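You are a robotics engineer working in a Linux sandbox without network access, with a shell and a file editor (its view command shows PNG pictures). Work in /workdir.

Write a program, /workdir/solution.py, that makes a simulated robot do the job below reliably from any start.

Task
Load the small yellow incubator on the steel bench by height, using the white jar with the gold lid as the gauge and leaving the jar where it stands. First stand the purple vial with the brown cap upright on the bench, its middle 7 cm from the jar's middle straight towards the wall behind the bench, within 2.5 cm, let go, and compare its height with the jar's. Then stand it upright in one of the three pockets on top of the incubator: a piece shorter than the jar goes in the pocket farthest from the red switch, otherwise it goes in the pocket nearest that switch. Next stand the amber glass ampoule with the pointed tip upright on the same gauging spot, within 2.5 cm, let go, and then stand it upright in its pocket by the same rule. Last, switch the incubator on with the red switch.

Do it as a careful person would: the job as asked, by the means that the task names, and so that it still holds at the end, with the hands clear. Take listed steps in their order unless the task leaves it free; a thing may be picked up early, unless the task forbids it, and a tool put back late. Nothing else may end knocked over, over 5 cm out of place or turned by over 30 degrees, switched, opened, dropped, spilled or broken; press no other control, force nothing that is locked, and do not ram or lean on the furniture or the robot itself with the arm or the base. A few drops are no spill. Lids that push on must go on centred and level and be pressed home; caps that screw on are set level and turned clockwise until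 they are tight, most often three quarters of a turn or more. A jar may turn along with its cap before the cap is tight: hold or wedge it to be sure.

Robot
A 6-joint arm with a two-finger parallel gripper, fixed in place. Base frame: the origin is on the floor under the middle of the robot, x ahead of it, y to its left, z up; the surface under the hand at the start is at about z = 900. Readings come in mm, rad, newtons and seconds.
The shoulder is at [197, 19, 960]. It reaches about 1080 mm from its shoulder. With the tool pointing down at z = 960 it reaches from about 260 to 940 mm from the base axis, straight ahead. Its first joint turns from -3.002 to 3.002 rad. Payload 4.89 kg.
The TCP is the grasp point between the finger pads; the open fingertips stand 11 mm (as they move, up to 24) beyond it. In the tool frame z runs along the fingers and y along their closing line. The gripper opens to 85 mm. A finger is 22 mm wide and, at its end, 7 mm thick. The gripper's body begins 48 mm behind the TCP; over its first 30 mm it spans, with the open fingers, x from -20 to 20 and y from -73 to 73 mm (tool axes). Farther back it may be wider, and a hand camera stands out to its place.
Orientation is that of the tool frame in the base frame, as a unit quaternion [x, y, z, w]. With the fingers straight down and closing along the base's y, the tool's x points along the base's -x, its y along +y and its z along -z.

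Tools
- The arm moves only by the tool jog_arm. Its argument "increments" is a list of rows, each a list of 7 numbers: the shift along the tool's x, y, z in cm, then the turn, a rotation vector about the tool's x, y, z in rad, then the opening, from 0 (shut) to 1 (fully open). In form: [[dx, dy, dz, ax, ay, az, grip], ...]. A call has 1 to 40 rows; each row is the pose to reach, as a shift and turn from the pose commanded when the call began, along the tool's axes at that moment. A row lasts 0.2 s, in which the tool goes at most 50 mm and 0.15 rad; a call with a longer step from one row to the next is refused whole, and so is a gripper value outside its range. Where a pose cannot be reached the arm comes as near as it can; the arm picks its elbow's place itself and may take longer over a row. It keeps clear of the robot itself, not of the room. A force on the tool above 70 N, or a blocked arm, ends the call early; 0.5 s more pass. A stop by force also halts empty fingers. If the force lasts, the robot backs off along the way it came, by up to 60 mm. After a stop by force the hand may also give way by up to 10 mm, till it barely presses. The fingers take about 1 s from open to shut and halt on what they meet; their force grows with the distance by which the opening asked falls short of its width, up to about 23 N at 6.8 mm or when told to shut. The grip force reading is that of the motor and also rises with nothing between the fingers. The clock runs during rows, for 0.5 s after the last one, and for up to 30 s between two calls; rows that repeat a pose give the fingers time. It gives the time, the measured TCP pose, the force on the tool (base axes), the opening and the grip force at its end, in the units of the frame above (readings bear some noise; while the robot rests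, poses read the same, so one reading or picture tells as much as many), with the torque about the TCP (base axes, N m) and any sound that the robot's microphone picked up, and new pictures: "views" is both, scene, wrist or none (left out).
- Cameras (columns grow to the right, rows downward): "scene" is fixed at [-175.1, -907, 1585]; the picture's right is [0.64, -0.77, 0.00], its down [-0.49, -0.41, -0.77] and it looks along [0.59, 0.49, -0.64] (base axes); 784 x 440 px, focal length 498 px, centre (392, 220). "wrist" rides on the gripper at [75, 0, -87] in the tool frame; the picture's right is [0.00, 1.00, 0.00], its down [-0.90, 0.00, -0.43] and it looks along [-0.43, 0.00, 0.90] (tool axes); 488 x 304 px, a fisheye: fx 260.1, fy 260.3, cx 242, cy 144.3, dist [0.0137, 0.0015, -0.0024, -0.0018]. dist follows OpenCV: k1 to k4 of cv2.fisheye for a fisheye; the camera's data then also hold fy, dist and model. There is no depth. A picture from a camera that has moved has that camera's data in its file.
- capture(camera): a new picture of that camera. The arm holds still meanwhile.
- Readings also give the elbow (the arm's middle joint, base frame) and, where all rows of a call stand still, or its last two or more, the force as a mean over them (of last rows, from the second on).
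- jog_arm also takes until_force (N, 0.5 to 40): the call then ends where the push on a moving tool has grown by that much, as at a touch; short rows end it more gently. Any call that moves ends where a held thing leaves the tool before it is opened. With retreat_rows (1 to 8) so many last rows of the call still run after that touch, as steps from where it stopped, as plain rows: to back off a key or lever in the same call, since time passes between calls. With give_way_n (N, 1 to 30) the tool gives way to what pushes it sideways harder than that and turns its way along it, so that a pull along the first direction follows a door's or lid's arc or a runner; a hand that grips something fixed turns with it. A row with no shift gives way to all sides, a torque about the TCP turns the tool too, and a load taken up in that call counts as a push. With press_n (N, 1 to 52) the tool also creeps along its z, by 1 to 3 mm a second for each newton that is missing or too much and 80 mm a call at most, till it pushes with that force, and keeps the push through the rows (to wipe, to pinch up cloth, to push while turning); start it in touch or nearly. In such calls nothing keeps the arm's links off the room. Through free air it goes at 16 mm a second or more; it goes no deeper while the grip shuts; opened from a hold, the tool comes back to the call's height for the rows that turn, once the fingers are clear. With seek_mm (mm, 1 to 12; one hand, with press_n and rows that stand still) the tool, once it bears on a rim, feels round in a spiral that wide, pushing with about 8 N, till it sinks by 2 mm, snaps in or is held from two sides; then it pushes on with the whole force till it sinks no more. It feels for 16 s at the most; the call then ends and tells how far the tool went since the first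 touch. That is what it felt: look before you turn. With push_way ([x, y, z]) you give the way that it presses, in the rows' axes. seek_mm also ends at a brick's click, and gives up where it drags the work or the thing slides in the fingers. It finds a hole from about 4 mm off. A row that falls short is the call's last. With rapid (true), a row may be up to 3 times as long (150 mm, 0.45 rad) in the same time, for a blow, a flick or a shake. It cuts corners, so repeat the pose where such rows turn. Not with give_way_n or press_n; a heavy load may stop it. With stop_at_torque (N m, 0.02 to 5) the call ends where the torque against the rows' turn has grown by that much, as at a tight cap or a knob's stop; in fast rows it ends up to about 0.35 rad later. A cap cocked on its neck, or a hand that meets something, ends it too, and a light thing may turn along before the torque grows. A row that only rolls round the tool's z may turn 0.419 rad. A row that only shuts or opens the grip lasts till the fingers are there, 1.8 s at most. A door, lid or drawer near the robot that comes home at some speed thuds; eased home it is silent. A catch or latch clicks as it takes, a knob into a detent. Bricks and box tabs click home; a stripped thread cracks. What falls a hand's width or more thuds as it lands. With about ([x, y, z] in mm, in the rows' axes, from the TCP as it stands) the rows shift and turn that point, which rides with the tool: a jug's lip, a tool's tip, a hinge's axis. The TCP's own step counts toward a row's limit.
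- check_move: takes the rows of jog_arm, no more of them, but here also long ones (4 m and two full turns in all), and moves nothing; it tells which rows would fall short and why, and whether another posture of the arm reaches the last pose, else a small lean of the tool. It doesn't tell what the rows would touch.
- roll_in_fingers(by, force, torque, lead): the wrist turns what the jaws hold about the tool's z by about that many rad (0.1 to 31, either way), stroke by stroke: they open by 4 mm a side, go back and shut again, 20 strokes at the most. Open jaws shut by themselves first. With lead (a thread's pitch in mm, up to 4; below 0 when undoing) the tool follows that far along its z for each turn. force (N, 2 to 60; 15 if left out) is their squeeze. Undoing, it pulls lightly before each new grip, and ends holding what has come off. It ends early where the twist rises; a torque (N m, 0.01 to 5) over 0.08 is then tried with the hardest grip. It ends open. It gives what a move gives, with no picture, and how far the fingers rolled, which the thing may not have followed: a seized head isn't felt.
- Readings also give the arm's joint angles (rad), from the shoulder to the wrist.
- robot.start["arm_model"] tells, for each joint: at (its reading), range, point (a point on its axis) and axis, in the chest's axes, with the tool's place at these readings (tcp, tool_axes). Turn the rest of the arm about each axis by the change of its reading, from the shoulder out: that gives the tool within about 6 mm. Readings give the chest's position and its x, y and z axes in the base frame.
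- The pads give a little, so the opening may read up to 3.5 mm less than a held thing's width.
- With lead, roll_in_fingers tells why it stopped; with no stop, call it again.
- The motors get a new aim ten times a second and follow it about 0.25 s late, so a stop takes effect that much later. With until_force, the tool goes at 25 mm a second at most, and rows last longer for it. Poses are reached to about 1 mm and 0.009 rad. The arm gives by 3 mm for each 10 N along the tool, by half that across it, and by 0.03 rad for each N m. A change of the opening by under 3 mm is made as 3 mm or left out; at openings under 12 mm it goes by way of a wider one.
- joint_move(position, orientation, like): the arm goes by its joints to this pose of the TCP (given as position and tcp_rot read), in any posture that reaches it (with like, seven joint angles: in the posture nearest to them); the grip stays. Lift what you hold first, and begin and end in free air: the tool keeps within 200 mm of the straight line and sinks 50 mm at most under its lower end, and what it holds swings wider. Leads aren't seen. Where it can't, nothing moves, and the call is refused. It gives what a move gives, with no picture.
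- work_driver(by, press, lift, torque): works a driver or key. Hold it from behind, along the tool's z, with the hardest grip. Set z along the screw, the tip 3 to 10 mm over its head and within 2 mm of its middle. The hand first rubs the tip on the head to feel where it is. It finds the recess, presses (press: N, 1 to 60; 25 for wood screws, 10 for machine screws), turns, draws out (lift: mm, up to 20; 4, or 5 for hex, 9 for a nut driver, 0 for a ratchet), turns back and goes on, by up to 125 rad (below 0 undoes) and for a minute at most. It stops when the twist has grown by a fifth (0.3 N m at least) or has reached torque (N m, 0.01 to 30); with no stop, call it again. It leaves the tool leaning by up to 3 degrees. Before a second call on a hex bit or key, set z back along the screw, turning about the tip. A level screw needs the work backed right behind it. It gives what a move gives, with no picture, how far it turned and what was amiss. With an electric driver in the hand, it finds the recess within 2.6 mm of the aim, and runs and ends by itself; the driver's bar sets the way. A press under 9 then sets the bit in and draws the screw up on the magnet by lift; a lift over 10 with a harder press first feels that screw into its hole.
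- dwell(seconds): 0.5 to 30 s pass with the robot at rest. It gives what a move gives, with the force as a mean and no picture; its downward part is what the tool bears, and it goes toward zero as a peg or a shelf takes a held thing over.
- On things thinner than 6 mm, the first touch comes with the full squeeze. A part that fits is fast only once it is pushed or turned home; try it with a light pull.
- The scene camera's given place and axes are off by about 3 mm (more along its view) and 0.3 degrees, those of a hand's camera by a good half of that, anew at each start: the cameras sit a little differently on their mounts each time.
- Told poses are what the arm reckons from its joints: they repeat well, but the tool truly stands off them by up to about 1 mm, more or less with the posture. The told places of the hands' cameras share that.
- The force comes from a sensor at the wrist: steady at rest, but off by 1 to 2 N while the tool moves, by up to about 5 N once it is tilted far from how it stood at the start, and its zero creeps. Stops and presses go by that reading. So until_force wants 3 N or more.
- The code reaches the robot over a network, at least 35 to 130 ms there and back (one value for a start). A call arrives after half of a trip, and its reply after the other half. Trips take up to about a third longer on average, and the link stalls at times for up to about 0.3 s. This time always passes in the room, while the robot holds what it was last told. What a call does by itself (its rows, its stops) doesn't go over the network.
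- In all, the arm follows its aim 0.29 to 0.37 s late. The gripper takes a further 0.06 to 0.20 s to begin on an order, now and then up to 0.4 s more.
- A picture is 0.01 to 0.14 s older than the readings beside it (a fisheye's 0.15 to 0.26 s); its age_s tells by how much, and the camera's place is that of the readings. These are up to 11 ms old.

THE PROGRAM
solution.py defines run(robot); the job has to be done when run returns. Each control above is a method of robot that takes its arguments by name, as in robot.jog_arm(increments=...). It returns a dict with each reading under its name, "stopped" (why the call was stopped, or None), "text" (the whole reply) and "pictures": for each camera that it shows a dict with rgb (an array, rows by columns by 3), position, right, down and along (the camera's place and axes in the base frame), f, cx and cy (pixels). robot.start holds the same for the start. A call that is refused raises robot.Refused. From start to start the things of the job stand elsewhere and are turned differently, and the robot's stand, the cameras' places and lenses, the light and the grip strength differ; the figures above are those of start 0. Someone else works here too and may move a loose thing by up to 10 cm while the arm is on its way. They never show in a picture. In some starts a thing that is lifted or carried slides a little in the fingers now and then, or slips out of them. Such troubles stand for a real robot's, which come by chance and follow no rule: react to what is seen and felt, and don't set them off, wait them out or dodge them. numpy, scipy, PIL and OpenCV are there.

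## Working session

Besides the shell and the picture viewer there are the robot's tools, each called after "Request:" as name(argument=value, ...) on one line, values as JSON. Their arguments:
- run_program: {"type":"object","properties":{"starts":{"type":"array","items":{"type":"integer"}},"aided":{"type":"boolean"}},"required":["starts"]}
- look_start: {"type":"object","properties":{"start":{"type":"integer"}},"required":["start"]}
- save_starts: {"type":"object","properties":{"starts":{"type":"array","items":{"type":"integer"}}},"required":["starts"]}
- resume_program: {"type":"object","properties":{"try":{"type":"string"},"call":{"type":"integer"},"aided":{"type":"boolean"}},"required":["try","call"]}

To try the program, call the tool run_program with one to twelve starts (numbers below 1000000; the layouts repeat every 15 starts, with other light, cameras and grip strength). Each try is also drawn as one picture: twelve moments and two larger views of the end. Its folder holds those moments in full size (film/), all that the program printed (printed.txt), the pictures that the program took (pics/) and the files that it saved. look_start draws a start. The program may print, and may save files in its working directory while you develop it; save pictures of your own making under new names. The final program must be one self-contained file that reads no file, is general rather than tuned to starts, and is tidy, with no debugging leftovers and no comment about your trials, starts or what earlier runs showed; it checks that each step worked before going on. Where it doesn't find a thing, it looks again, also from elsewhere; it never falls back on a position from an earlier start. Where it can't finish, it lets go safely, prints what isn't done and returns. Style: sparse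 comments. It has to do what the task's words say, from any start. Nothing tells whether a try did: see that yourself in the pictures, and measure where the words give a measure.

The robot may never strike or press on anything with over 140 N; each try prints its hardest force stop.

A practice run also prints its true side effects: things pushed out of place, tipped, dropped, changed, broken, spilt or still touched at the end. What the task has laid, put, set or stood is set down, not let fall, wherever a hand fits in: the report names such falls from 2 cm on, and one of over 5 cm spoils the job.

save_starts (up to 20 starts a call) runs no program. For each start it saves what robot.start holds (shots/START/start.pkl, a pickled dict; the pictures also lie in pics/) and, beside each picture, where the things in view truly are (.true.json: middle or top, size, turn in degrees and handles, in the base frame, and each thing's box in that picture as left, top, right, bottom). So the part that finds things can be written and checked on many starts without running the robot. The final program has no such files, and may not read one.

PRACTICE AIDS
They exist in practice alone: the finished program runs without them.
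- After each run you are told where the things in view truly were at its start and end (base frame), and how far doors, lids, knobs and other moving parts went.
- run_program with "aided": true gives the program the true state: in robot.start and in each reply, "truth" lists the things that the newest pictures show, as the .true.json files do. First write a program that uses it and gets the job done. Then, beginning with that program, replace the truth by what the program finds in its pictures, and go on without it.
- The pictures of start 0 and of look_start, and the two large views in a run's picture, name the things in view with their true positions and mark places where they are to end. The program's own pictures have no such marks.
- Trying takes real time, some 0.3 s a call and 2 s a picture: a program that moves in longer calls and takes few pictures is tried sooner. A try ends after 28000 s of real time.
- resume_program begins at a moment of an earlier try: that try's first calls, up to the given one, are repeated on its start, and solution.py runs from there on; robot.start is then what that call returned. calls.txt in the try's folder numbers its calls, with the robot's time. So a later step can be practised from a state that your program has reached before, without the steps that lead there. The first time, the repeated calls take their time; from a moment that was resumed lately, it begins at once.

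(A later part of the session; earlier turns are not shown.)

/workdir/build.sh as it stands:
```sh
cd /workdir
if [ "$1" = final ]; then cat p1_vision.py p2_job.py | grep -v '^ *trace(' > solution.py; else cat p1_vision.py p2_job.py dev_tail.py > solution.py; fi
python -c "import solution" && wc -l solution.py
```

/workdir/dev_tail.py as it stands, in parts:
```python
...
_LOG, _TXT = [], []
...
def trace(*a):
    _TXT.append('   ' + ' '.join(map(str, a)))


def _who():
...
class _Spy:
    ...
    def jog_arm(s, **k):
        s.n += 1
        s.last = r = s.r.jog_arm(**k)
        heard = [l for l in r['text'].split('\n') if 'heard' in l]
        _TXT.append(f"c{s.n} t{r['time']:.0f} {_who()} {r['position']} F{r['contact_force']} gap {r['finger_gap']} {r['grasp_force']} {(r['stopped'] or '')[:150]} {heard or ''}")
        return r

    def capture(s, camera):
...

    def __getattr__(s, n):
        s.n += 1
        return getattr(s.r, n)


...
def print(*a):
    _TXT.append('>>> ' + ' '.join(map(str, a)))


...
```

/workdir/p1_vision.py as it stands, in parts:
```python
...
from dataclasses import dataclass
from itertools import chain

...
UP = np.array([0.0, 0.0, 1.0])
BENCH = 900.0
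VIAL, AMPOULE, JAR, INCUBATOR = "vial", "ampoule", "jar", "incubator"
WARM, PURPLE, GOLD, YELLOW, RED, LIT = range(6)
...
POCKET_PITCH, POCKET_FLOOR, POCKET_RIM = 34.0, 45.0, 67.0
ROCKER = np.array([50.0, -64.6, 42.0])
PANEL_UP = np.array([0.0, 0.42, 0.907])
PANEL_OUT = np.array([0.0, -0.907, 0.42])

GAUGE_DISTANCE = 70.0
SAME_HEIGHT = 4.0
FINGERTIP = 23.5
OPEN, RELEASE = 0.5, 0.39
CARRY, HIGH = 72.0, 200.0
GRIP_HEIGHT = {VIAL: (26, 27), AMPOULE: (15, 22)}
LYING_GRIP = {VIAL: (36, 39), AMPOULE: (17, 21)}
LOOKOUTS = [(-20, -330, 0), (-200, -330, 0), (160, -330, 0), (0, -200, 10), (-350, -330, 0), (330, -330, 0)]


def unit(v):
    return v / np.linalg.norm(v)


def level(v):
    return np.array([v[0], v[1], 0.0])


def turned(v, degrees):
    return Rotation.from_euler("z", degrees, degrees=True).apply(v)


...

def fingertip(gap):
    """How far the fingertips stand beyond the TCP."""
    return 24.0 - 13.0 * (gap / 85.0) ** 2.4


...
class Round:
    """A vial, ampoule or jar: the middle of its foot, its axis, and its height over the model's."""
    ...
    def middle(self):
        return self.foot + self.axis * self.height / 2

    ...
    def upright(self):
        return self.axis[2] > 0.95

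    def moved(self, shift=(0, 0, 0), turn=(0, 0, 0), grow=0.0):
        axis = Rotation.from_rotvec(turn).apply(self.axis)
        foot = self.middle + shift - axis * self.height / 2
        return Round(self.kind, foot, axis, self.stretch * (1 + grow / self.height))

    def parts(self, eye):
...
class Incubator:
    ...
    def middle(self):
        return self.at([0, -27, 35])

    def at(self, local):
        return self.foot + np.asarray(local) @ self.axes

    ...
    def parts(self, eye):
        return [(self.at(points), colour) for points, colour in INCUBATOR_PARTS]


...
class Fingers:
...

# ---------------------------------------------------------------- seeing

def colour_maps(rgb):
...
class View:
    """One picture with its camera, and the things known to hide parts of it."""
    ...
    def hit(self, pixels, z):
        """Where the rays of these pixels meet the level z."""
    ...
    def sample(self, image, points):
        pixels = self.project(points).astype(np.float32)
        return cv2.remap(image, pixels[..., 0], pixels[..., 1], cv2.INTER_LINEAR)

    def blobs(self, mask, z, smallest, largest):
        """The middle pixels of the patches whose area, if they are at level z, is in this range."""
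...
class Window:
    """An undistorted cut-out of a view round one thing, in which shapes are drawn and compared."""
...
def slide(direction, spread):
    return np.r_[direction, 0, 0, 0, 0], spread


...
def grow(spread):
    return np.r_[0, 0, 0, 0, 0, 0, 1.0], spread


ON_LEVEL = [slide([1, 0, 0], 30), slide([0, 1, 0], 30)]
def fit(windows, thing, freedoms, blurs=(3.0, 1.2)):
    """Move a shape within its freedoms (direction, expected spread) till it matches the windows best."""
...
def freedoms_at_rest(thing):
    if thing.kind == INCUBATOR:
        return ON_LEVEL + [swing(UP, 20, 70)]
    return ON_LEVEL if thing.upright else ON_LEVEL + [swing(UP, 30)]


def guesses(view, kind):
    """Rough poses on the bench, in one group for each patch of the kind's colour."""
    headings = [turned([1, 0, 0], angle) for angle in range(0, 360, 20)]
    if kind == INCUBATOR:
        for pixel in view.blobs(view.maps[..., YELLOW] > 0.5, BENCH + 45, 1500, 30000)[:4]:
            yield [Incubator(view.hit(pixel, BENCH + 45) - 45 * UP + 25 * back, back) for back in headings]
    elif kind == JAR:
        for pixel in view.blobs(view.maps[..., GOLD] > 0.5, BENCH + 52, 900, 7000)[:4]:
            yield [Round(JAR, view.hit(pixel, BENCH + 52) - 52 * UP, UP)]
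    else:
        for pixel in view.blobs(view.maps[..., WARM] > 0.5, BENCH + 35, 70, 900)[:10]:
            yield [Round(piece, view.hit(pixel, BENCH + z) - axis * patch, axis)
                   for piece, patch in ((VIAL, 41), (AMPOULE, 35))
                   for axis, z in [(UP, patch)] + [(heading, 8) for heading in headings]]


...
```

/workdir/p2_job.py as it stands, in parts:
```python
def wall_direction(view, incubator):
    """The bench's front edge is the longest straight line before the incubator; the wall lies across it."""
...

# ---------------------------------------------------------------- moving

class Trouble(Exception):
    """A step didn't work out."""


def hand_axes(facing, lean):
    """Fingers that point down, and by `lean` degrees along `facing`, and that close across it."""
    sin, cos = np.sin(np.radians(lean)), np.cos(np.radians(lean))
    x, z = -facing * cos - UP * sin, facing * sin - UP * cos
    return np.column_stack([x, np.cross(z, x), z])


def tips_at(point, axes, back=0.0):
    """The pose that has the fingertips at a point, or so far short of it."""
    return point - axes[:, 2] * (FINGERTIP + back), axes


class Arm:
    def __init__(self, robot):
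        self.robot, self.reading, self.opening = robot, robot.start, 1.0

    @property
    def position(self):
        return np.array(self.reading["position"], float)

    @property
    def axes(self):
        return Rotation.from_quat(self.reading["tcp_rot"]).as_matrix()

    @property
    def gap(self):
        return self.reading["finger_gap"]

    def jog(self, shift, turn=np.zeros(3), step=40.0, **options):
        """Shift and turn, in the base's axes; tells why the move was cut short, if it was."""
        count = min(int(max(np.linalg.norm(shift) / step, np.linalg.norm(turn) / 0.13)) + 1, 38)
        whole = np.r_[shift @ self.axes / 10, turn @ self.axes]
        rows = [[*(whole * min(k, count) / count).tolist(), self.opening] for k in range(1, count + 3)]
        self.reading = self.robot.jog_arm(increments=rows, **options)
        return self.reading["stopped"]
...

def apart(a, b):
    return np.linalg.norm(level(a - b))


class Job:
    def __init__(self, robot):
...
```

View /workdir/runs/010_start20/film.png

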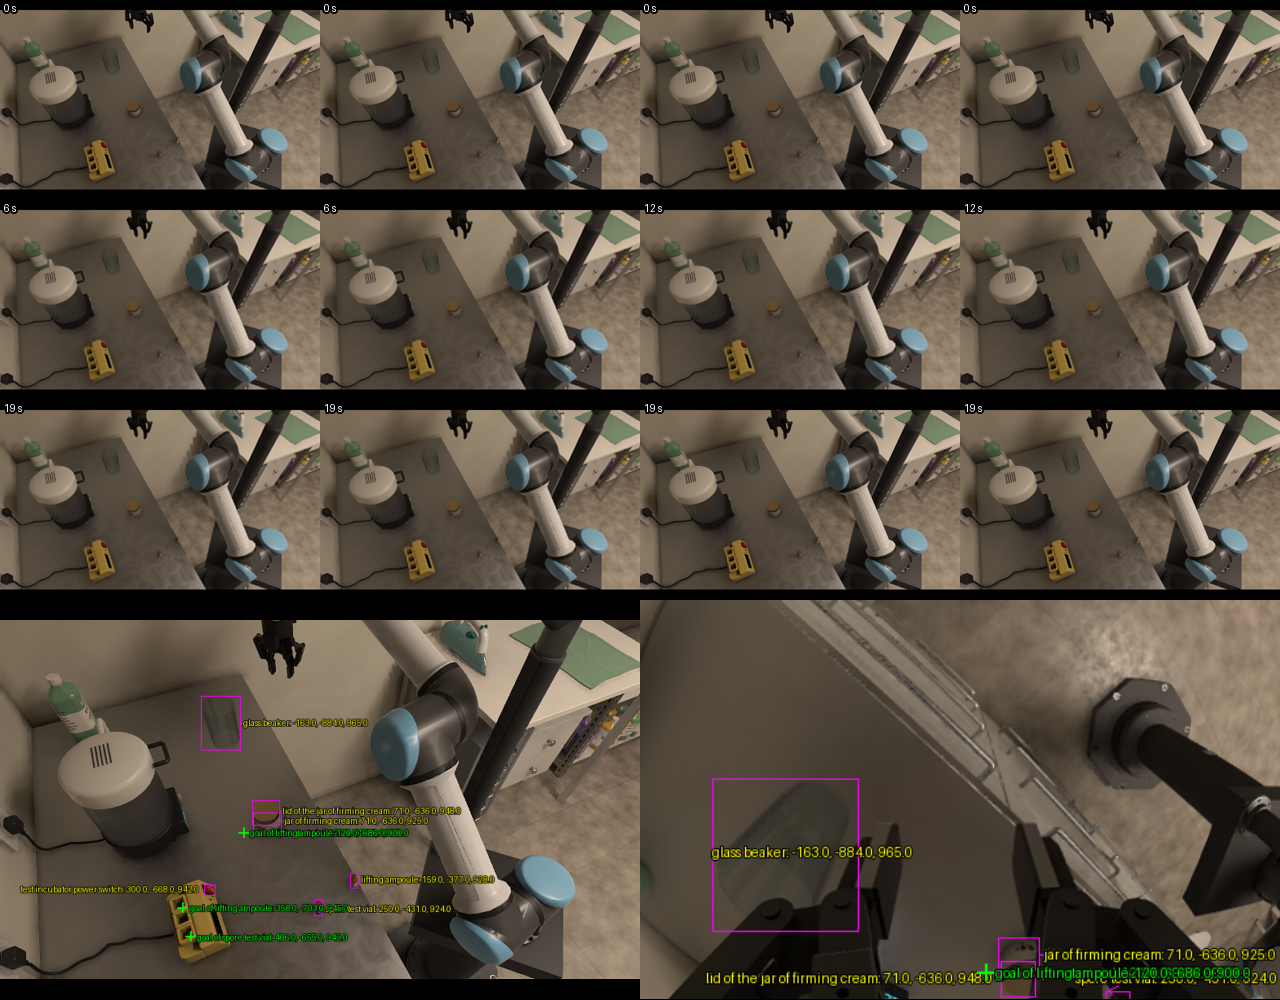

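```bash
cd /workdir && python - <<'E'
s=open('p1_vision.py').read()
a=s.index('GAUGE_DISTANCE'); b=s.index('\n\ndef unit(')
s=s[:a]+'''GAUGE_DISTANCE = 70.0
SAME_HEIGHT = 4.0

FINGERTIP = 23.5
CAMERA = np.array([75.0, 0.0, -87.0])
CARRY = 70.0
# Where the fingertips go, from a piece's foot: on the bench, for a pocket, lying, and lying to be stood up.
GRIP_AT = {VIAL: (26, 27, 36, 39), AMPOULE: (15, 22, 17, 21)}
FOR_BENCH, FOR_POCKET, LYING, ASLANT = range(4)
# Viewpoints in the incubator's axes: x, y and the hand's lean.
LOOKOUTS = [(-20, -330, 0), (-200, -330, 0), (160, -330, 0), (0, -200, 10), (-350, -330, 0), (330, -330, 0)]
'''+s[b:]
a=s.index('def guesses(view, kind)')
s=s[:a]+'''def guesses(view, kind, incubator):
    """Rough poses, in one group for each patch of the kind's colour."""
    headings = [turned([1, 0, 0], angle) for angle in range(0, 360, 20)]
    if kind == INCUBATOR:
        for pixel in view.blobs(view.maps[..., YELLOW] > 0.5, BENCH + 45, 1500, 30000)[:4]:
            yield [Incubator(view.hit(pixel, BENCH + 45) - 45 * UP + 25 * back, back) for back in headings]
    elif kind == JAR:
        for pixel in view.blobs(view.maps[..., GOLD] > 0.5, BENCH + 52, 900, 7000)[:4]:
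            yield [Round(JAR, view.hit(pixel, BENCH + 52) - 52 * UP, UP)]
    else:
        for pixel in view.blobs(view.maps[..., WARM] > 0.5, BENCH + 35, 70, 1100)[:10]:
            group = []
            for piece, patch in ((VIAL, 41), (AMPOULE, 35)):
                for standing, lying in ((0, 8), (POCKET_FLOOR, 53), (POCKET_RIM, 73)):
                    for axis, z in [(UP, standing + patch)] + [(heading, lying) for heading in headings]:
                        guess = Round(piece, view.hit(pixel, BENCH + z) - axis * patch, axis)
                        if incubator.covers(guess.middle, -6) == bool(standing):
                            group.append(guess)
            if group:
                yield group


def recognise(view, kind, incubator=None):
    """The best fitting thing for each patch, with its match, the best first."""
    found = []
    for group in guesses(view, kind, incubator):
        window = Window(view, group[0], 40)
        ranked = sorted(group, key=lambda guess: np.square(window.misfit(guess, 3.0)).sum())
        tried = ranked[:3] + [guess for guess in ranked[3:] if guess.kind != INCUBATOR and guess.upright]
        found.append(max((fit([window], guess, freedoms_at_rest(guess)) for guess in tried), key=lambda f: f[1]))
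    return sorted(found, key=lambda f: -f[1])
'''
s=s.replace('''    def moved(self, shift=(0, 0, 0), turn=(0, 0, 0), grow=0.0):
        return Incubator(''','''    def covers(self, point, margin):
        x, y, _ = self.axes @ (point - self.foot)
        return abs(x) < 74 + margin and -62 - margin < y < 24 + margin

    def moved(self, shift=(0, 0, 0), turn=(0, 0, 0), grow=0.0):
        return Incubator(''')
s=s.replace('''def fingertip(gap):''','''def apart(a, b):
    return np.linalg.norm(level(a - b))


def fingertip(gap):''')
s=s.replace('''# ---------------------------------------------------------------- seeing
''','''def cloud(thing):
    """Points that fill a shape."""
    points = [(corners[:, None] * share + corners * (1 - share)).reshape(-1, 3)
              for corners, _ in thing.parts(thing.middle) for share in np.linspace(0, 0.5, 9)]
    return np.unique(np.round(np.vstack(points) / [2, 2, 0.5]), axis=0) * [2, 2, 0.5]


# ---------------------------------------------------------------- seeing
''')
open('p1_vision.py','w').write(s)

old=open('p2_job.py').read()
head=old[:old.index('# ---------------------------------------------------------------- moving')]
open('p2_job.py','w').write(head+'''# ---------------------------------------------------------------- moving

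class Trouble(Exception):
    """A step didn't work out."""


def hand_axes(facing, lean):
    """Fingers that point down, and by `lean` degrees along `facing`, and that close across it."""
    sin, cos = np.sin(np.radians(lean)), np.cos(np.radians(lean))
    x, z = -facing * cos - UP * sin, facing * sin - UP * cos
    return np.column_stack([x, np.cross(z, x), z])


def tips_at(point, axes, short=0.0):
    """The pose that has the fingertips at a point, or so far short of it."""
    return point - axes[:, 2] * (FINGERTIP + short), axes


@dataclass
class Grasp:
    """A way to take a piece: the fingertips' place from its middle, the hand's axes, and the jaws' widths."""
    offset: np.ndarray
    axes: np.ndarray
    gap: float = 42.0
    width: float = 16.0
    drawback: float = 0.0

    def pose(self, piece, short=0.0):
        return tips_at(piece.middle + self.offset, self.axes, short)

    def room(self, piece, others):
        """How near the open hand comes to these points."""
        x, y, z = np.abs((others - piece.middle - self.offset) @ self.axes[:, :2]).T.tolist() + [
            (others - piece.middle - self.offset) @ self.axes[:, 2]]
        half_x = np.interp(-z, [30, 38], [11, 21])
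        half_y = np.minimum(self.gap / 2 + np.interp(-z, [0, 38, 46, 70], [8, 15, 31, 60]), 75)
        return np.maximum(np.maximum(x - half_x, y - half_y), z).min()

    def sight(self, piece, others):
        """How near these points come to the camera's line of sight on the way in."""
        ray = self.pose(piece, 55)[0] + self.axes @ CAMERA - piece.foot
        return np.linalg.norm(np.cross(others - piece.foot, unit(ray)), axis=1).min()


class Arm:
    def __init__(self, robot):
        self.robot, self.reading, self.opening = robot, robot.start, 85.0

    @property
    def position(self):
        return np.array(self.reading["position"], float)

    @property
    def axes(self):
        return Rotation.from_quat(self.reading["tcp_rot"]).as_matrix()

    @property
    def gap(self):
        return self.reading["finger_gap"]

    def way_to(self, position, axes):
        """The shift and the turn to a pose, as the robot takes them."""
        return np.r_[(position - self.position) @ self.axes / 10, Rotation.from_matrix(self.axes.T @ axes).as_rotvec()]

    def can_pass(self, *poses):
        rows = [[*self.way_to(*pose).tolist(), self.opening / 85] for pose in poses]
        return not self.robot.check_move(increments=rows).get("would fall short")

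    def towards(self, position, axes, step=40.0, **options):
        """Move straight to a pose in equal rows; tells why the move was stopped, if it was."""
        way = self.way_to(position, axes)
        count = min(int(max(np.linalg.norm(way[:3]) * 10 / step, np.linalg.norm(way[3:]) / 0.13)) + 1, 38)
        rows = [[*(way * min(k, count) / count).tolist(), self.opening / 85] for k in range(1, count + 3)]
        self.reading = self.robot.jog_arm(increments=rows, **options)
        return self.reading["stopped"]

    def move(self, position, axes, **options):
        stopped = self.towards(position, axes, **options)
        if stopped or np.linalg.norm(position - self.position) > 5:
            raise Trouble(stopped or "a pose is out of reach")

    def shift(self, by, **options):
        return self.towards(self.position + by, self.axes, **options)

    def grip(self, opening):
        self.opening = opening
        self.shift(np.zeros(3))

    def rise(self, height):
        """Bring the fingertips up to at least this height over the bench."""
        missing = BENCH + height - (self.position + self.axes[:, 2] * FINGERTIP)[2]
        if missing > 3:
            self.shift(UP * missing, step=25)

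    def fly(self, position, axes):
        """Go to a viewpoint or as near as the arm gets, with a detour if the camera's mast is in the way."""
        self.rise(150)
        here = self.position
        low = np.r_[here[:2], min(here[2], position[2])]
        side = np.sign(np.cross(here, position)[2])
        for via in (turned(start, side * angle) for angle in (0, 6, 12, 18, 24) for start in (here, low)):
            if self.can_pass((via, self.axes), (position, axes)):
                if np.linalg.norm(via - here) > 1:
                    self.towards(via, self.axes)
                break
        self.towards(position, axes)


# ---------------------------------------------------------------- the job

class Job:
    def __init__(self, robot):
        self.robot, self.arm = robot, Arm(robot)
        self.camera_offset = np.zeros(3)
        self.wall = self.along = self.front = None
        self.places, self.leads, self.pockets = {}, [], {}
        self.held = None

    # ---- finding the incubator, the jar and the wall

    def look(self):
        hiding = [Fingers(self.arm.position, self.arm.axes, self.arm.gap)] + ([self.in_hand()] if self.held else [])
        picture = self.robot.capture(camera="wrist")["pictures"]["wrist"]
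        return View(picture, hiding, self.arm.axes @ self.camera_offset)

    def first_views(self):
        """The scene camera's view, then the hand camera's all round from where it is."""
        yield View(self.robot.capture(camera="scene")["pictures"]["scene"])
        place, facing = self.arm.position, unit(level(self.arm.position))
        for angle in (0, 50, 100, 50, 0, -50):
            self.arm.towards(place, hand_axes(turned(facing, angle), 10))
            yield self.look()

    def lookouts(self):
        """Views of the bench from over its free front half."""
        incubator = self.places[INCUBATOR]
        for x, y, lean in LOOKOUTS:
            self.arm.fly(*tips_at(incubator.at([x, y, 200]), hand_axes(incubator.back, lean)))
            yield self.look()

    def search(self, kind, views):
        """Find the jar or the incubator in the first of these views that shows it."""
        for view in views:
            for thing, match in recognise(view, kind)[:1]:
                trace("search", kind, round(match, 2))
                if match > 0.72:
                    self.places[kind] = thing
                    return
        raise Trouble(f"the {kind} isn't to be seen")

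    def stays(self, view, kind):
        """Note where the jar or the incubator is now, and tell whether that is where it was."""
        old = self.places[kind]
        new, match = fit([Window(view, old)], old, freedoms_at_rest(old))
        trace("stays", kind, np.round(new.foot, 1), round(match, 2))
        if match < 0.72:
            self.search(kind, chain([view], self.lookouts()))
            return False
        self.places[kind] = new
        return apart(new.foot, old.foot) < 15

    def survey(self):
        self.search(INCUBATOR, self.first_views())
        for view in self.lookouts():
            self.leads += self.pieces_in(view)
            edge = wall_direction(view, self.places[INCUBATOR])
            if edge:
                self.wall, self.along = edge[0], np.cross(edge[0], UP)
                self.front = self.places[INCUBATOR].foot @ self.wall + edge[1]
                self.search(JAR, chain([view], self.lookouts()))
                return
        raise Trouble("the bench's edge isn't to be seen")

    def travel(self, position, axes, **options):
        """Go far along the bench by way of its front half, since tall things stand at the back."""
        lane = self.front + 150
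        if abs((position - self.arm.position) @ self.along) > 220:
            for point in (self.arm.position, position):
                if point @ self.wall > lane + 40:
                    self.arm.move(point - self.wall * (point @ self.wall - lane), axes, **options)
        self.arm.move(position, axes, **options)

    def look_at_incubator(self, angle=0):
        self.arm.opening = 85
        self.arm.rise(125)
        for _ in range(4):
            incubator = self.places[INCUBATOR]
            self.travel(*tips_at(incubator.at([0, -35, 135]), hand_axes(turned(incubator.back, angle), 10)))
            view = self.look()
            if self.stays(view, INCUBATOR):
                return view
        raise Trouble("the incubator doesn't stay in its place")

    def calibrate(self):
        """Work out how far the hand camera sits off its told place, from three views of the incubator."""
        rows, seen = [], []
        for angle in (-45, 45, 0):
            view, incubator = self.look_at_incubator(angle), self.places[INCUBATOR]
            floating, _ = fit([Window(view, incubator)], incubator, freedoms_at_rest(incubator) + [slide(UP, 20)])
            rows.append(np.c_[np.eye(3)[:, :2], -self.arm.axes])
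            seen.append(floating.foot - BENCH * UP)
        answer, misfit = np.linalg.lstsq(np.vstack(rows), np.hstack(seen), rcond=None)[:2]
        trace("calibrate", np.round(answer[2:], 1), np.round(misfit, 1))
        if misfit.sum() > 12:
            raise Trouble("the views of the incubator disagree")
        self.camera_offset += answer[2:]
        self.places[INCUBATOR] = Incubator(np.r_[answer[:2], BENCH], incubator.back)

    # ---- finding a piece

    def pieces_in(self, view):
        found = recognise(view, VIAL, self.places[INCUBATOR])
        trace("pieces", [(p.kind, np.round(p.middle).tolist(), p.upright, round(m, 2)) for p, m in found if m > 0.3])
        return [piece for piece, match in found if match > 0.5]

    def within_reach(self, piece):
        incubator = self.places[INCUBATOR]
        return (self.front - 20 < piece.middle @ self.wall < incubator.foot @ self.wall + 100
                and apart(piece.middle, incubator.middle) < 650)

    def look_at(self, lead, close):
        """The pieces seen from close to a lead, or from over the bench's front half in case it is false."""
        place = level(lead.middle) + UP * BENCH
        self.arm.opening = 42
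        self.arm.rise(120)
        if close:
            standing = Round(lead.kind, place, UP)
            grasps = self.ranked(standing, self.standing_grasps(standing, FOR_BENCH))
            poses = [tips_at(place, grasp.axes, 145 if lead.middle[2] > BENCH + 40 else 130) for grasp in grasps]
        else:
            back = max(place @ self.wall - self.front - 130, 20)
            lean = np.clip(np.degrees(np.arctan2(back + 90, 280)) - 23, 5, 30)
            poses = [tips_at(place - back * self.wall + height * UP, hand_axes(self.wall, lean - less))
                     for height in (180, 150) for less in (0, 10)]
        for pose in poses[:25]:
            if self.arm.can_pass(pose):
                self.travel(*pose)
                break
        return self.pieces_in(self.look())

    def find_piece(self, kind):
        """Look closely at one likely patch after the other till the piece is among them."""
        leads = [(self.places[kind], True)] if kind in self.places else []
        leads += [(lead, False) for lead in sorted(self.leads, key=lambda lead: lead.kind != kind)]
        lookouts, ruled_out = self.lookouts(), []
        for _ in range(30):
            leads = [(lead, sure) for lead, sure in leads if self.within_reach(lead)
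                     and all(apart(lead.middle, place) > 15 for place in ruled_out)]
            if not leads:
                view = next(lookouts, None)
                if view is None:
                    break
                leads = [(lead, False) for lead in self.pieces_in(view)]
                continue
            lead, sure = leads.pop(0)
            seen = self.look_at(lead, sure)
            there = min(seen, key=lambda piece: apart(piece.middle, lead.middle), default=None)
            if there is None or apart(there.middle, lead.middle) > 25:
                leads = [(piece, False) for piece in sorted(seen, key=lambda piece: piece.kind != kind)] + leads
                ruled_out.append(lead.middle)
            elif not sure:
                leads.insert(0, (there, True))
            else:
                others = [piece for piece in seen if apart(piece.middle, there.middle) > 15]
                self.places[there.kind] = there
                self.leads = others + [old for old in self.leads if apart(old.middle, there.middle) > 130]
                if there.kind == kind:
                    return there
                leads = [(piece, False) for piece in others] + leads
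                ruled_out.append(there.middle)
        raise Trouble(f"the {kind} isn't to be seen")

    def confirm(self, piece, tolerance):
        """A piece's place in a new picture; it must be about where it was."""
        seen, match = fit([Window(self.look(), piece)], piece, freedoms_at_rest(piece))
        trace("confirm", np.round(seen.middle, 1), round(match, 2))
        if match < 0.45 or apart(seen.middle, piece.middle) > tolerance:
            raise Trouble(f"the {piece.kind} isn't where it was")
        self.places[piece.kind] = seen
        return seen

    # ---- taking a piece

    def neighbours(self, piece):
        return ([self.places[INCUBATOR], self.places[JAR]]
                + [other for other in self.leads + [self.places.get(VIAL), self.places.get(AMPOULE)]
                   if other and other is not self.places.get(piece.kind) and apart(other.middle, piece.middle) > 14])

    def standing_grasps(self, piece, purpose):
        height = GRIP_AT[piece.kind][FOR_POCKET if piece.foot[2] > BENCH + 30 else purpose]
        best = 15 if purpose == FOR_BENCH else 8
        return [Grasp(UP * (height - piece.height / 2), hand_axes(turned(self.wall, angle), lean), gap,
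                      drawback=0.1 * abs(angle + 1) + 0.5 * abs(lean - best) + 0.3 * (42 - gap))
                for angle in range(-90, 91, 5) for lean in (best, best - 7) for gap in (42, 30)]

    def lying_grasps(self, piece):
        """Across the piece or, where a neighbour is too near for that, by its two ends."""
        grasps, heading = [], unit(level(piece.axis))
        for facing, by_ends in ((heading, False), (-heading, False),
                                (np.cross(heading, UP), True), (np.cross(UP, heading), True)):
            for lean in (0, 15, 28, -15, -28):
                axes = hand_axes(facing, lean)
                corner = UP * 11 * abs(axes[2, 0])
                for higher, gap, back in product((0, 2.5), (42, 28), (0, 5)):
                    drawback = 0.1 * abs(lean) + 3 * max(-facing @ self.wall - 0.2, 0) ** 0.5 * 8 + higher + back / 5
                    if by_ends:
                        offset = -facing * (back + lean / 28) + corner * 0.7
                        grasps.append(Grasp(offset + UP * (higher - 5.5), axes, piece.height + gap - 16, piece.height,
                                            drawback + 5))
                    else:
                        offset = piece.axis * (GRIP_AT[piece.kind][LYING] - piece.height / 2) + corner
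                        grasps.append(Grasp(offset + UP * (higher - 5.5), axes, gap, 16, drawback + (42 - gap) / 7))
        return grasps

    def ranked(self, piece, grasps, least_room=-np.inf):
        others = np.vstack([cloud(other) for other in self.neighbours(piece)])
        others = np.vstack([others[np.linalg.norm(level(others - piece.middle), axis=1) < 130], np.zeros(3)])
        rated = [(grasp.room(piece, others), grasp.sight(piece, others), grasp) for grasp in grasps]
        rated.sort(key=lambda r: r[2].drawback - 2 * min(r[0], 8) - 0.7 * min(r[1], 7))
        trace("ranked", [(round(r[0], 1), round(r[1], 1), round(r[2].drawback, 1), r[2].gap) for r in rated[:2]])
        return [grasp for room, _, grasp in rated if room > least_room]

    def take(self, piece, grasps):
        """Close the fingers on a piece, in the best of these ways that is clear and within reach."""
        for grasp in self.ranked(piece, grasps, 0.0)[:25]:
            if self.arm.can_pass(grasp.pose(piece, 55), grasp.pose(piece)):
                break
        else:
            raise Trouble(f"the hand can't get at the {piece.kind}")
        self.arm.opening = grasp.gap
        if np.linalg.norm(self.arm.way_to(*grasp.pose(piece))[3:]) > 0.3:
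            self.arm.move(*grasp.pose(piece, 110))
        self.arm.move(*grasp.pose(piece, 55))
        piece = self.confirm(piece, 8)
        self.arm.move(*grasp.pose(piece), step=5, until_force=6)
        piece = self.confirm(piece, 5)
        self.arm.grip(max(grasp.width - 20, 0))
        if abs(self.arm.gap - grasp.width) > 5:
            raise Trouble(f"the fingers missed the {piece.kind}")
        self.held = Round(piece.kind, (piece.foot - self.arm.position) @ self.arm.axes, piece.axis @ self.arm.axes)
        self.check_hold()

    def pick(self, piece, purpose):
        if not piece.upright:
            piece = self.stand_up(piece)
        self.take(piece, self.standing_grasps(piece, purpose))
        self.lift()

    # ---- carrying and setting down

    def in_hand(self):
        return Round(self.held.kind, self.arm.position + self.arm.axes @ self.held.foot, self.arm.axes @ self.held.axis)

    def check_hold(self):
        """See how the piece sits in the fingers now."""
        view, piece, axes = self.look(), self.in_hand(), self.arm.axes
        if self.arm.gap < self.arm.opening + 3:
            raise Trouble(f"the {piece.kind} has left the fingers")
        seen, match = fit([Window(view, piece, hiding=[])], piece, [slide(axes[:, 1], 3), slide(piece.axis, 6)])
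        trace("hold", np.round((seen.foot - piece.foot) @ axes, 1), round(match, 2))
        if match > 0.55:
            self.held = Round(piece.kind, (seen.foot - self.arm.position) @ axes, seen.axis @ axes)
        return view

    def lift(self):
        piece = self.in_hand()
        height = CARRY + 8 * self.places[INCUBATOR].covers(piece.middle, 20) + 8 * (not piece.upright)
        self.arm.move(self.arm.position + UP * max(BENCH + height - piece.foot[2], 10), self.arm.axes, step=20)
        self.check_hold()

    def standing_pose(self, foot, facing):
        """The pose in which the held piece is upright with its foot there."""
        axes = hand_axes(facing, np.degrees(np.arctan2(-self.held.axis[0], -self.held.axis[2])))
        return foot - axes @ self.held.foot, axes

    def touch_down(self, foot, facing):
        """Lower the held piece till it meets something, and tell whether that is at this place."""
        if not self.arm.towards(*self.standing_pose(foot - 6 * UP, facing), step=2, until_force=3):
            raise Trouble(f"the {self.held.kind} met nothing to stand on")
        if self.in_hand().foot[2] > foot[2] + 4 or self.arm.gap < 3:
            self.check_hold()
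        trace("touch", np.round(self.in_hand().foot - foot, 1))
        return self.in_hand().foot[2] < foot[2] + 7

    def let_go(self):
        self.places[self.held.kind], self.held = self.in_hand(), None
        self.arm.grip(min(self.arm.gap + 17, 85))
        self.arm.move(self.arm.position - self.arm.axes[:, 2] * 60, self.arm.axes, step=15)

    def stand(self, foot, facing):
        self.arm.move(*self.standing_pose(foot + UP * 16, facing), step=15)
        self.check_hold()
        if not self.touch_down(foot, facing):
            raise Trouble(f"the {self.held.kind} was held up on its way down")
        self.let_go()

    def free_place(self, piece):
        """A place on the bench before the incubator, with room on both sides for a slanted hand."""
        incubator = self.places[INCUBATOR]
        edge = incubator.foot + self.wall * (self.front - incubator.foot @ self.wall)
        others = np.vstack([cloud(other) for other in self.neighbours(piece)])

        def worth(place):
            room = np.hypot(0.55 * ((others - place) @ self.along), (others - place) @ self.wall).min()
            return min(room, 75) + 0.1 * (place - edge) @ self.wall - 0.03 * apart(place, piece.middle)

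        return max((edge + self.along * aside + self.wall * ahead
                    for aside in range(-140, 61, 20) for ahead in range(90, 191, 25)), key=worth)

    def put_aside(self):
        """Set the held piece down in a free place: standing, or else lying as nearly along the bench as can be."""
        self.lift()
        piece, axes = self.in_hand(), self.arm.axes
        place = self.free_place(piece)
        if piece.upright:
            self.travel(*self.standing_pose(place + UP * (piece.foot[2] - BENCH), self.wall), step=20)
            self.stand(place, self.wall)
            return
        facing = np.cross(axes[:, 1], UP) * -1
        now = angle_between(self.wall, facing)
        wanted = (now + angle_between(piece.axis, self.along) + 180) % 360 - 180
        wanted = wanted if abs(wanted) < 105 else 0
        axes = Rotation.from_euler("z", wanted - now, degrees=True).as_matrix() @ axes
        position = level(place - axes @ self.held.middle) + UP * self.arm.position[2]
        if abs(wanted - now) > 150:
            self.arm.move(self.arm.position, Rotation.from_euler("z", -now, degrees=True).as_matrix() @ self.arm.axes)
        self.travel(position, axes, step=20)
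        self.arm.move(position + UP * (BENCH + 22 - self.in_hand().middle[2]), axes, step=15)
        if not self.arm.shift(-22 * UP, step=2, until_force=3) or self.arm.gap < self.arm.opening + 3:
            raise Trouble(f"the {piece.kind} wasn't laid down")
        self.let_go()
        laid = self.places[piece.kind]
        self.places[piece.kind] = Round(piece.kind, level(laid.foot) + UP * (BENCH + 8), unit(level(laid.axis)))

    def stand_up(self, piece):
        """Lay a fallen piece along the bench in a free place, take it there aslant, and turn it upright."""
        kind = piece.kind
        for _ in range(3):
            self.take(piece, self.lying_grasps(piece))
            self.put_aside()
            piece = self.confirm(self.places[kind], 15)
            self.arm.rise(100)
            if piece.axis @ self.along > 0.95:
                break
        else:
            raise Trouble(f"the {kind} can't be laid straight")
        self.arm.move(self.arm.position, hand_axes(unit(self.wall + piece.axis), 0))
        axes = hand_axes(piece.axis, -55)
        offset = piece.axis * (GRIP_AT[kind][ASLANT] - piece.height / 2) - 6.2 * UP + 11 * axes[:, 0]
        self.take(piece, [Grasp(offset, axes)])
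        self.arm.move(self.arm.position + UP * 45, axes, step=15)
        self.stand(level(piece.middle) + UP * BENCH, piece.axis)
        piece = self.find_piece(kind)
        if not piece.upright:
            raise Trouble(f"the {kind} fell over again")
        return piece

    # ---- the steps of the job

    @property
    def spot(self):
        return self.places[JAR].foot + self.wall * GAUGE_DISTANCE

    def gauge(self, kind):
        """Stand a piece behind the jar, and choose its pocket by their heights."""
        self.pick(self.find_piece(kind), FOR_BENCH)
        facing = turned(self.wall, -25)
        for _ in range(4):
            self.travel(*self.standing_pose(self.spot - 15 * self.wall - 20 * self.along + UP * CARRY, facing), step=20)
            if self.stays(self.check_hold(), JAR):
                break
        else:
            raise Trouble("the jar doesn't stay in its place")
        self.arm.move(*self.standing_pose(self.spot + UP * CARRY, facing), step=20)
        self.stand(self.spot, facing)
        piece, jar = self.measure(kind)
        if apart(piece.foot, self.spot) > 15:
            raise Trouble(f"the {kind} is off the gauging spot")
        pocket = -1 if piece.height < jar.height - SAME_HEIGHT else 1
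        print(f"The {kind} measures {piece.height:.1f} mm, the jar {jar.height:.1f} mm.")
        if pocket in self.pockets.values():
            raise Trouble(f"the pocket for the {kind} is taken")
        self.pockets[kind] = pocket

    def measure(self, kind):
        """The piece on the gauging spot and the jar, with their heights as seen from above and from the side."""
        self.arm.rise(85)
        views = [self.look()]
        self.arm.opening = 85
        self.arm.move(*tips_at(self.spot - 25 * self.wall - 40 * self.along + 85 * UP, hand_axes(self.along, 35)))
        views.append(self.look())
        measured = []
        for thing in (Round(kind, self.spot, UP), self.places[JAR]):
            thing, match = fit([Window(view, thing) for view in views], thing, ON_LEVEL + [grow(15)])
            trace("gauge", thing.kind, round(thing.height, 1), round(match, 2))
            if match < 0.5:
                raise Trouble(f"the {thing.kind} isn't standing where it should")
            self.places[thing.kind] = Round(thing.kind, thing.foot, UP)
            measured.append(thing)
        return measured

    def load(self, kind):
        piece, pocket = self.find_piece(kind), self.pockets[kind]
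        if not (piece.upright and np.linalg.norm(piece.foot - self.places[INCUBATOR].pocket(pocket)) < 10):
            self.pick(piece, FOR_POCKET)
            self.insert(pocket)
        if not self.seated(self.look_at_incubator(), kind):
            raise Trouble(f"the {kind} isn't standing in its pocket")

    def insert(self, pocket):
        self.arm.move(self.arm.position + UP * 8, self.arm.axes)
        for _ in range(4):
            incubator = self.places[INCUBATOR]
            self.arm.move(*self.standing_pose(incubator.pocket(pocket) + UP * 33, incubator.back), step=20)
            if self.stays(self.check_hold(), INCUBATOR):
                break
        else:
            raise Trouble("the incubator doesn't stay in its place")
        incubator = self.places[INCUBATOR]
        for further in (0, 2.5, -2.5, 5, -5):
            floor = incubator.pocket(pocket) + incubator.back * further
            self.arm.move(*self.standing_pose(floor + UP * 28, incubator.back), step=5)
            trace("aim", np.round(floor, 1))
            if self.touch_down(floor, incubator.back):
                self.let_go()
                return
            self.arm.shift(UP * 6)
        raise Trouble(f"the {self.held.kind} doesn't go into its pocket")

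    def seated(self, view, kind):
        floor = self.places[INCUBATOR].pocket(self.pockets[kind])
        piece = Round(kind, floor, UP)
        piece, match = fit([Window(view, piece)], piece, ON_LEVEL)
        trace("seated", kind, np.round(piece.foot - floor, 1), round(match, 2))
        return match > 0.45 and apart(piece.foot, floor) < 8

    def check_pockets(self):
        view = self.look_at_incubator()
        for kind in self.pockets:
            if not self.seated(view, kind):
                self.load(kind)

    def is_on(self):
        """Whether the display is lit."""
        view = self.look_at_incubator()
        up, x = np.mgrid[-1:13:0.5, -105:-50:0.5]
        points = ROCKER + x[..., None] * [1, 0, 0] + up[..., None] * PANEL_UP - 1.8 * PANEL_OUT
        display = view.sample(view.rgb.astype(np.float32), self.places[INCUBATOR].at(points))
        trace("display", np.mean(display[..., 1] > 1.2 * display[..., 0] + 40))
        return np.mean(display[..., 1] > 1.2 * display[..., 0] + 40) > 0.05

    def switch_on(self):
        """Press the rocker's top edge from above at a slant, so that the incubator doesn't slide away."""
        if self.is_on():
            return
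        incubator = self.places[INCUBATOR]
        axes = hand_axes(incubator.back, 35)
        edge = incubator.at(ROCKER + [0, -1.1, 15.4]) + 4 * axes[:, 0]
        self.arm.grip(0)
        self.arm.move(*tips_at(edge, axes, 80))
        if not self.stays(self.look(), INCUBATOR) or apart(self.places[INCUBATOR].foot, incubator.foot) > 5:
            raise Trouble("the incubator was moved")
        self.arm.move(*tips_at(edge, axes, 5), step=10)
        start, resting = self.arm.position, np.array(self.arm.reading["contact_force"])
        for _ in range(20):
            self.arm.shift(axes[:, 2] * 1.5)
            push = np.linalg.norm(self.arm.reading["contact_force"] - resting)
            if "click" in self.arm.reading["text"] or push > 45 or np.linalg.norm(self.arm.position - start) > 13:
                break
        self.arm.shift(-axes[:, 2] * 70, step=20)
        if not self.is_on():
            raise Trouble("the display is still dark")

    # ---- setbacks

    def recover(self):
        """Get back to an empty hand, clear of the bench."""
        if self.held and self.arm.gap > self.arm.opening + 3:
            self.put_aside()
        elif self.held:
            self.places[self.held.kind] = Round(self.held.kind, level(self.in_hand().middle) + UP * BENCH, UP)
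            self.held = None
        else:
            self.arm.grip(max(self.arm.opening, min(self.arm.gap + 17, 85)))
        self.arm.rise(130)

    def attempt(self, step, *arguments):
        for count in range(6):
            try:
                if count:
                    self.recover()
                step(*arguments)
                return True
            except (Trouble, self.robot.Refused) as trouble:
                print(f"Setback: {str(trouble).split(';')[0]}")
        return False

    def withdraw(self):
        """End with the hand empty and away from everything."""
        self.attempt(self.recover)
        if self.held:
            self.arm.shift(UP * (BENCH - 5 - self.in_hand().foot[2]), step=3, until_force=4)
            self.held = None
            self.arm.grip(min(self.arm.gap + 17, 85))
        self.arm.rise(150)
        if self.wall is not None:
            self.arm.shift(self.wall * min(self.front + 150 - self.arm.position @ self.wall, 0))


def run(robot):
    job = Job(robot)
    steps = [("finding the incubator, the jar and the wall", job.survey),
             ("checking the hand camera", job.calibrate)]
    for kind in (VIAL, AMPOULE):
        steps += [(f"gauging the {kind}", job.gauge, kind), (f"loading the {kind}", job.load, kind)]
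    steps += [("checking the pockets", job.check_pockets), ("switching on", job.switch_on),
              ("checking the pockets again", job.check_pockets)]
    while steps and job.attempt(*steps[0][1:]):
        steps.pop(0)
    job.withdraw()
    print("Not done: " + "; ".join(step[0] for step in steps) if steps else "Both pieces are loaded and it is on.")
''')
s=open('p1_vision.py').read()
s=s.replace('from itertools import chain','from itertools import chain, product')
s=s.replace('''def fingertip(gap):''','''def angle_between(a, b):
    """The turn about the vertical, in degrees, that takes one direction to another."""
    return np.degrees(np.arctan2(np.cross(a, b)[2], level(a) @ b))


def fingertip(gap):''')
open('p1_vision.py','w').write(s)
s=open('p2_job.py').read()
s=s.replace('''        x, y, z = np.abs((others - piece.middle - self.offset) @ self.axes[:, :2]).T.tolist() + [
            (others - piece.middle - self.offset) @ self.axes[:, 2]]
''','''        x, y, z = ((others - piece.middle - self.offset) @ self.axes).T
''').replace("np.maximum(x - half_x, y - half_y)","np.maximum(abs(x) - half_x, abs(y) - half_y)")
s=s.replace("facing = np.cross(axes[:, 1], UP) * -1","facing = np.cross(axes[:, 1], UP)")
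open('p2_job.py','w').write(s)
s=open('dev_tail.py').read()
s=s.replace('''    def __getattr__(s, n):''','''    def check_move(s, **k):
        s.n += 1
        r = s.r.check_move(**k)
        if 'every row' not in r['text']:
            _TXT.append(f"c{s.n} check {_who()} {r.get('would fall short')} {r['text'][:150]}")
        return r

    def __getattr__(s, n):''')
open('dev_tail.py','w').write(s)
E
sh build.sh; python - <<'E'
import sys; sys.path.insert(0,'/workdir')
from solution import *
import time
W=unit(np.array([1.,-1,0]))
R=hand_axes(W,15); print(np.cross(R[:,1],UP), W)
for t in (Incubator(np.array([0,0,900.]),W),Round(JAR,np.array([0,0,900.]),UP),Round(VIAL,np.array([0,0,900.]),UP)):
    t0=time.time(); c=cloud(t); print(len(c),time.time()-t0)
E
```

```text
1122 solution.py
```

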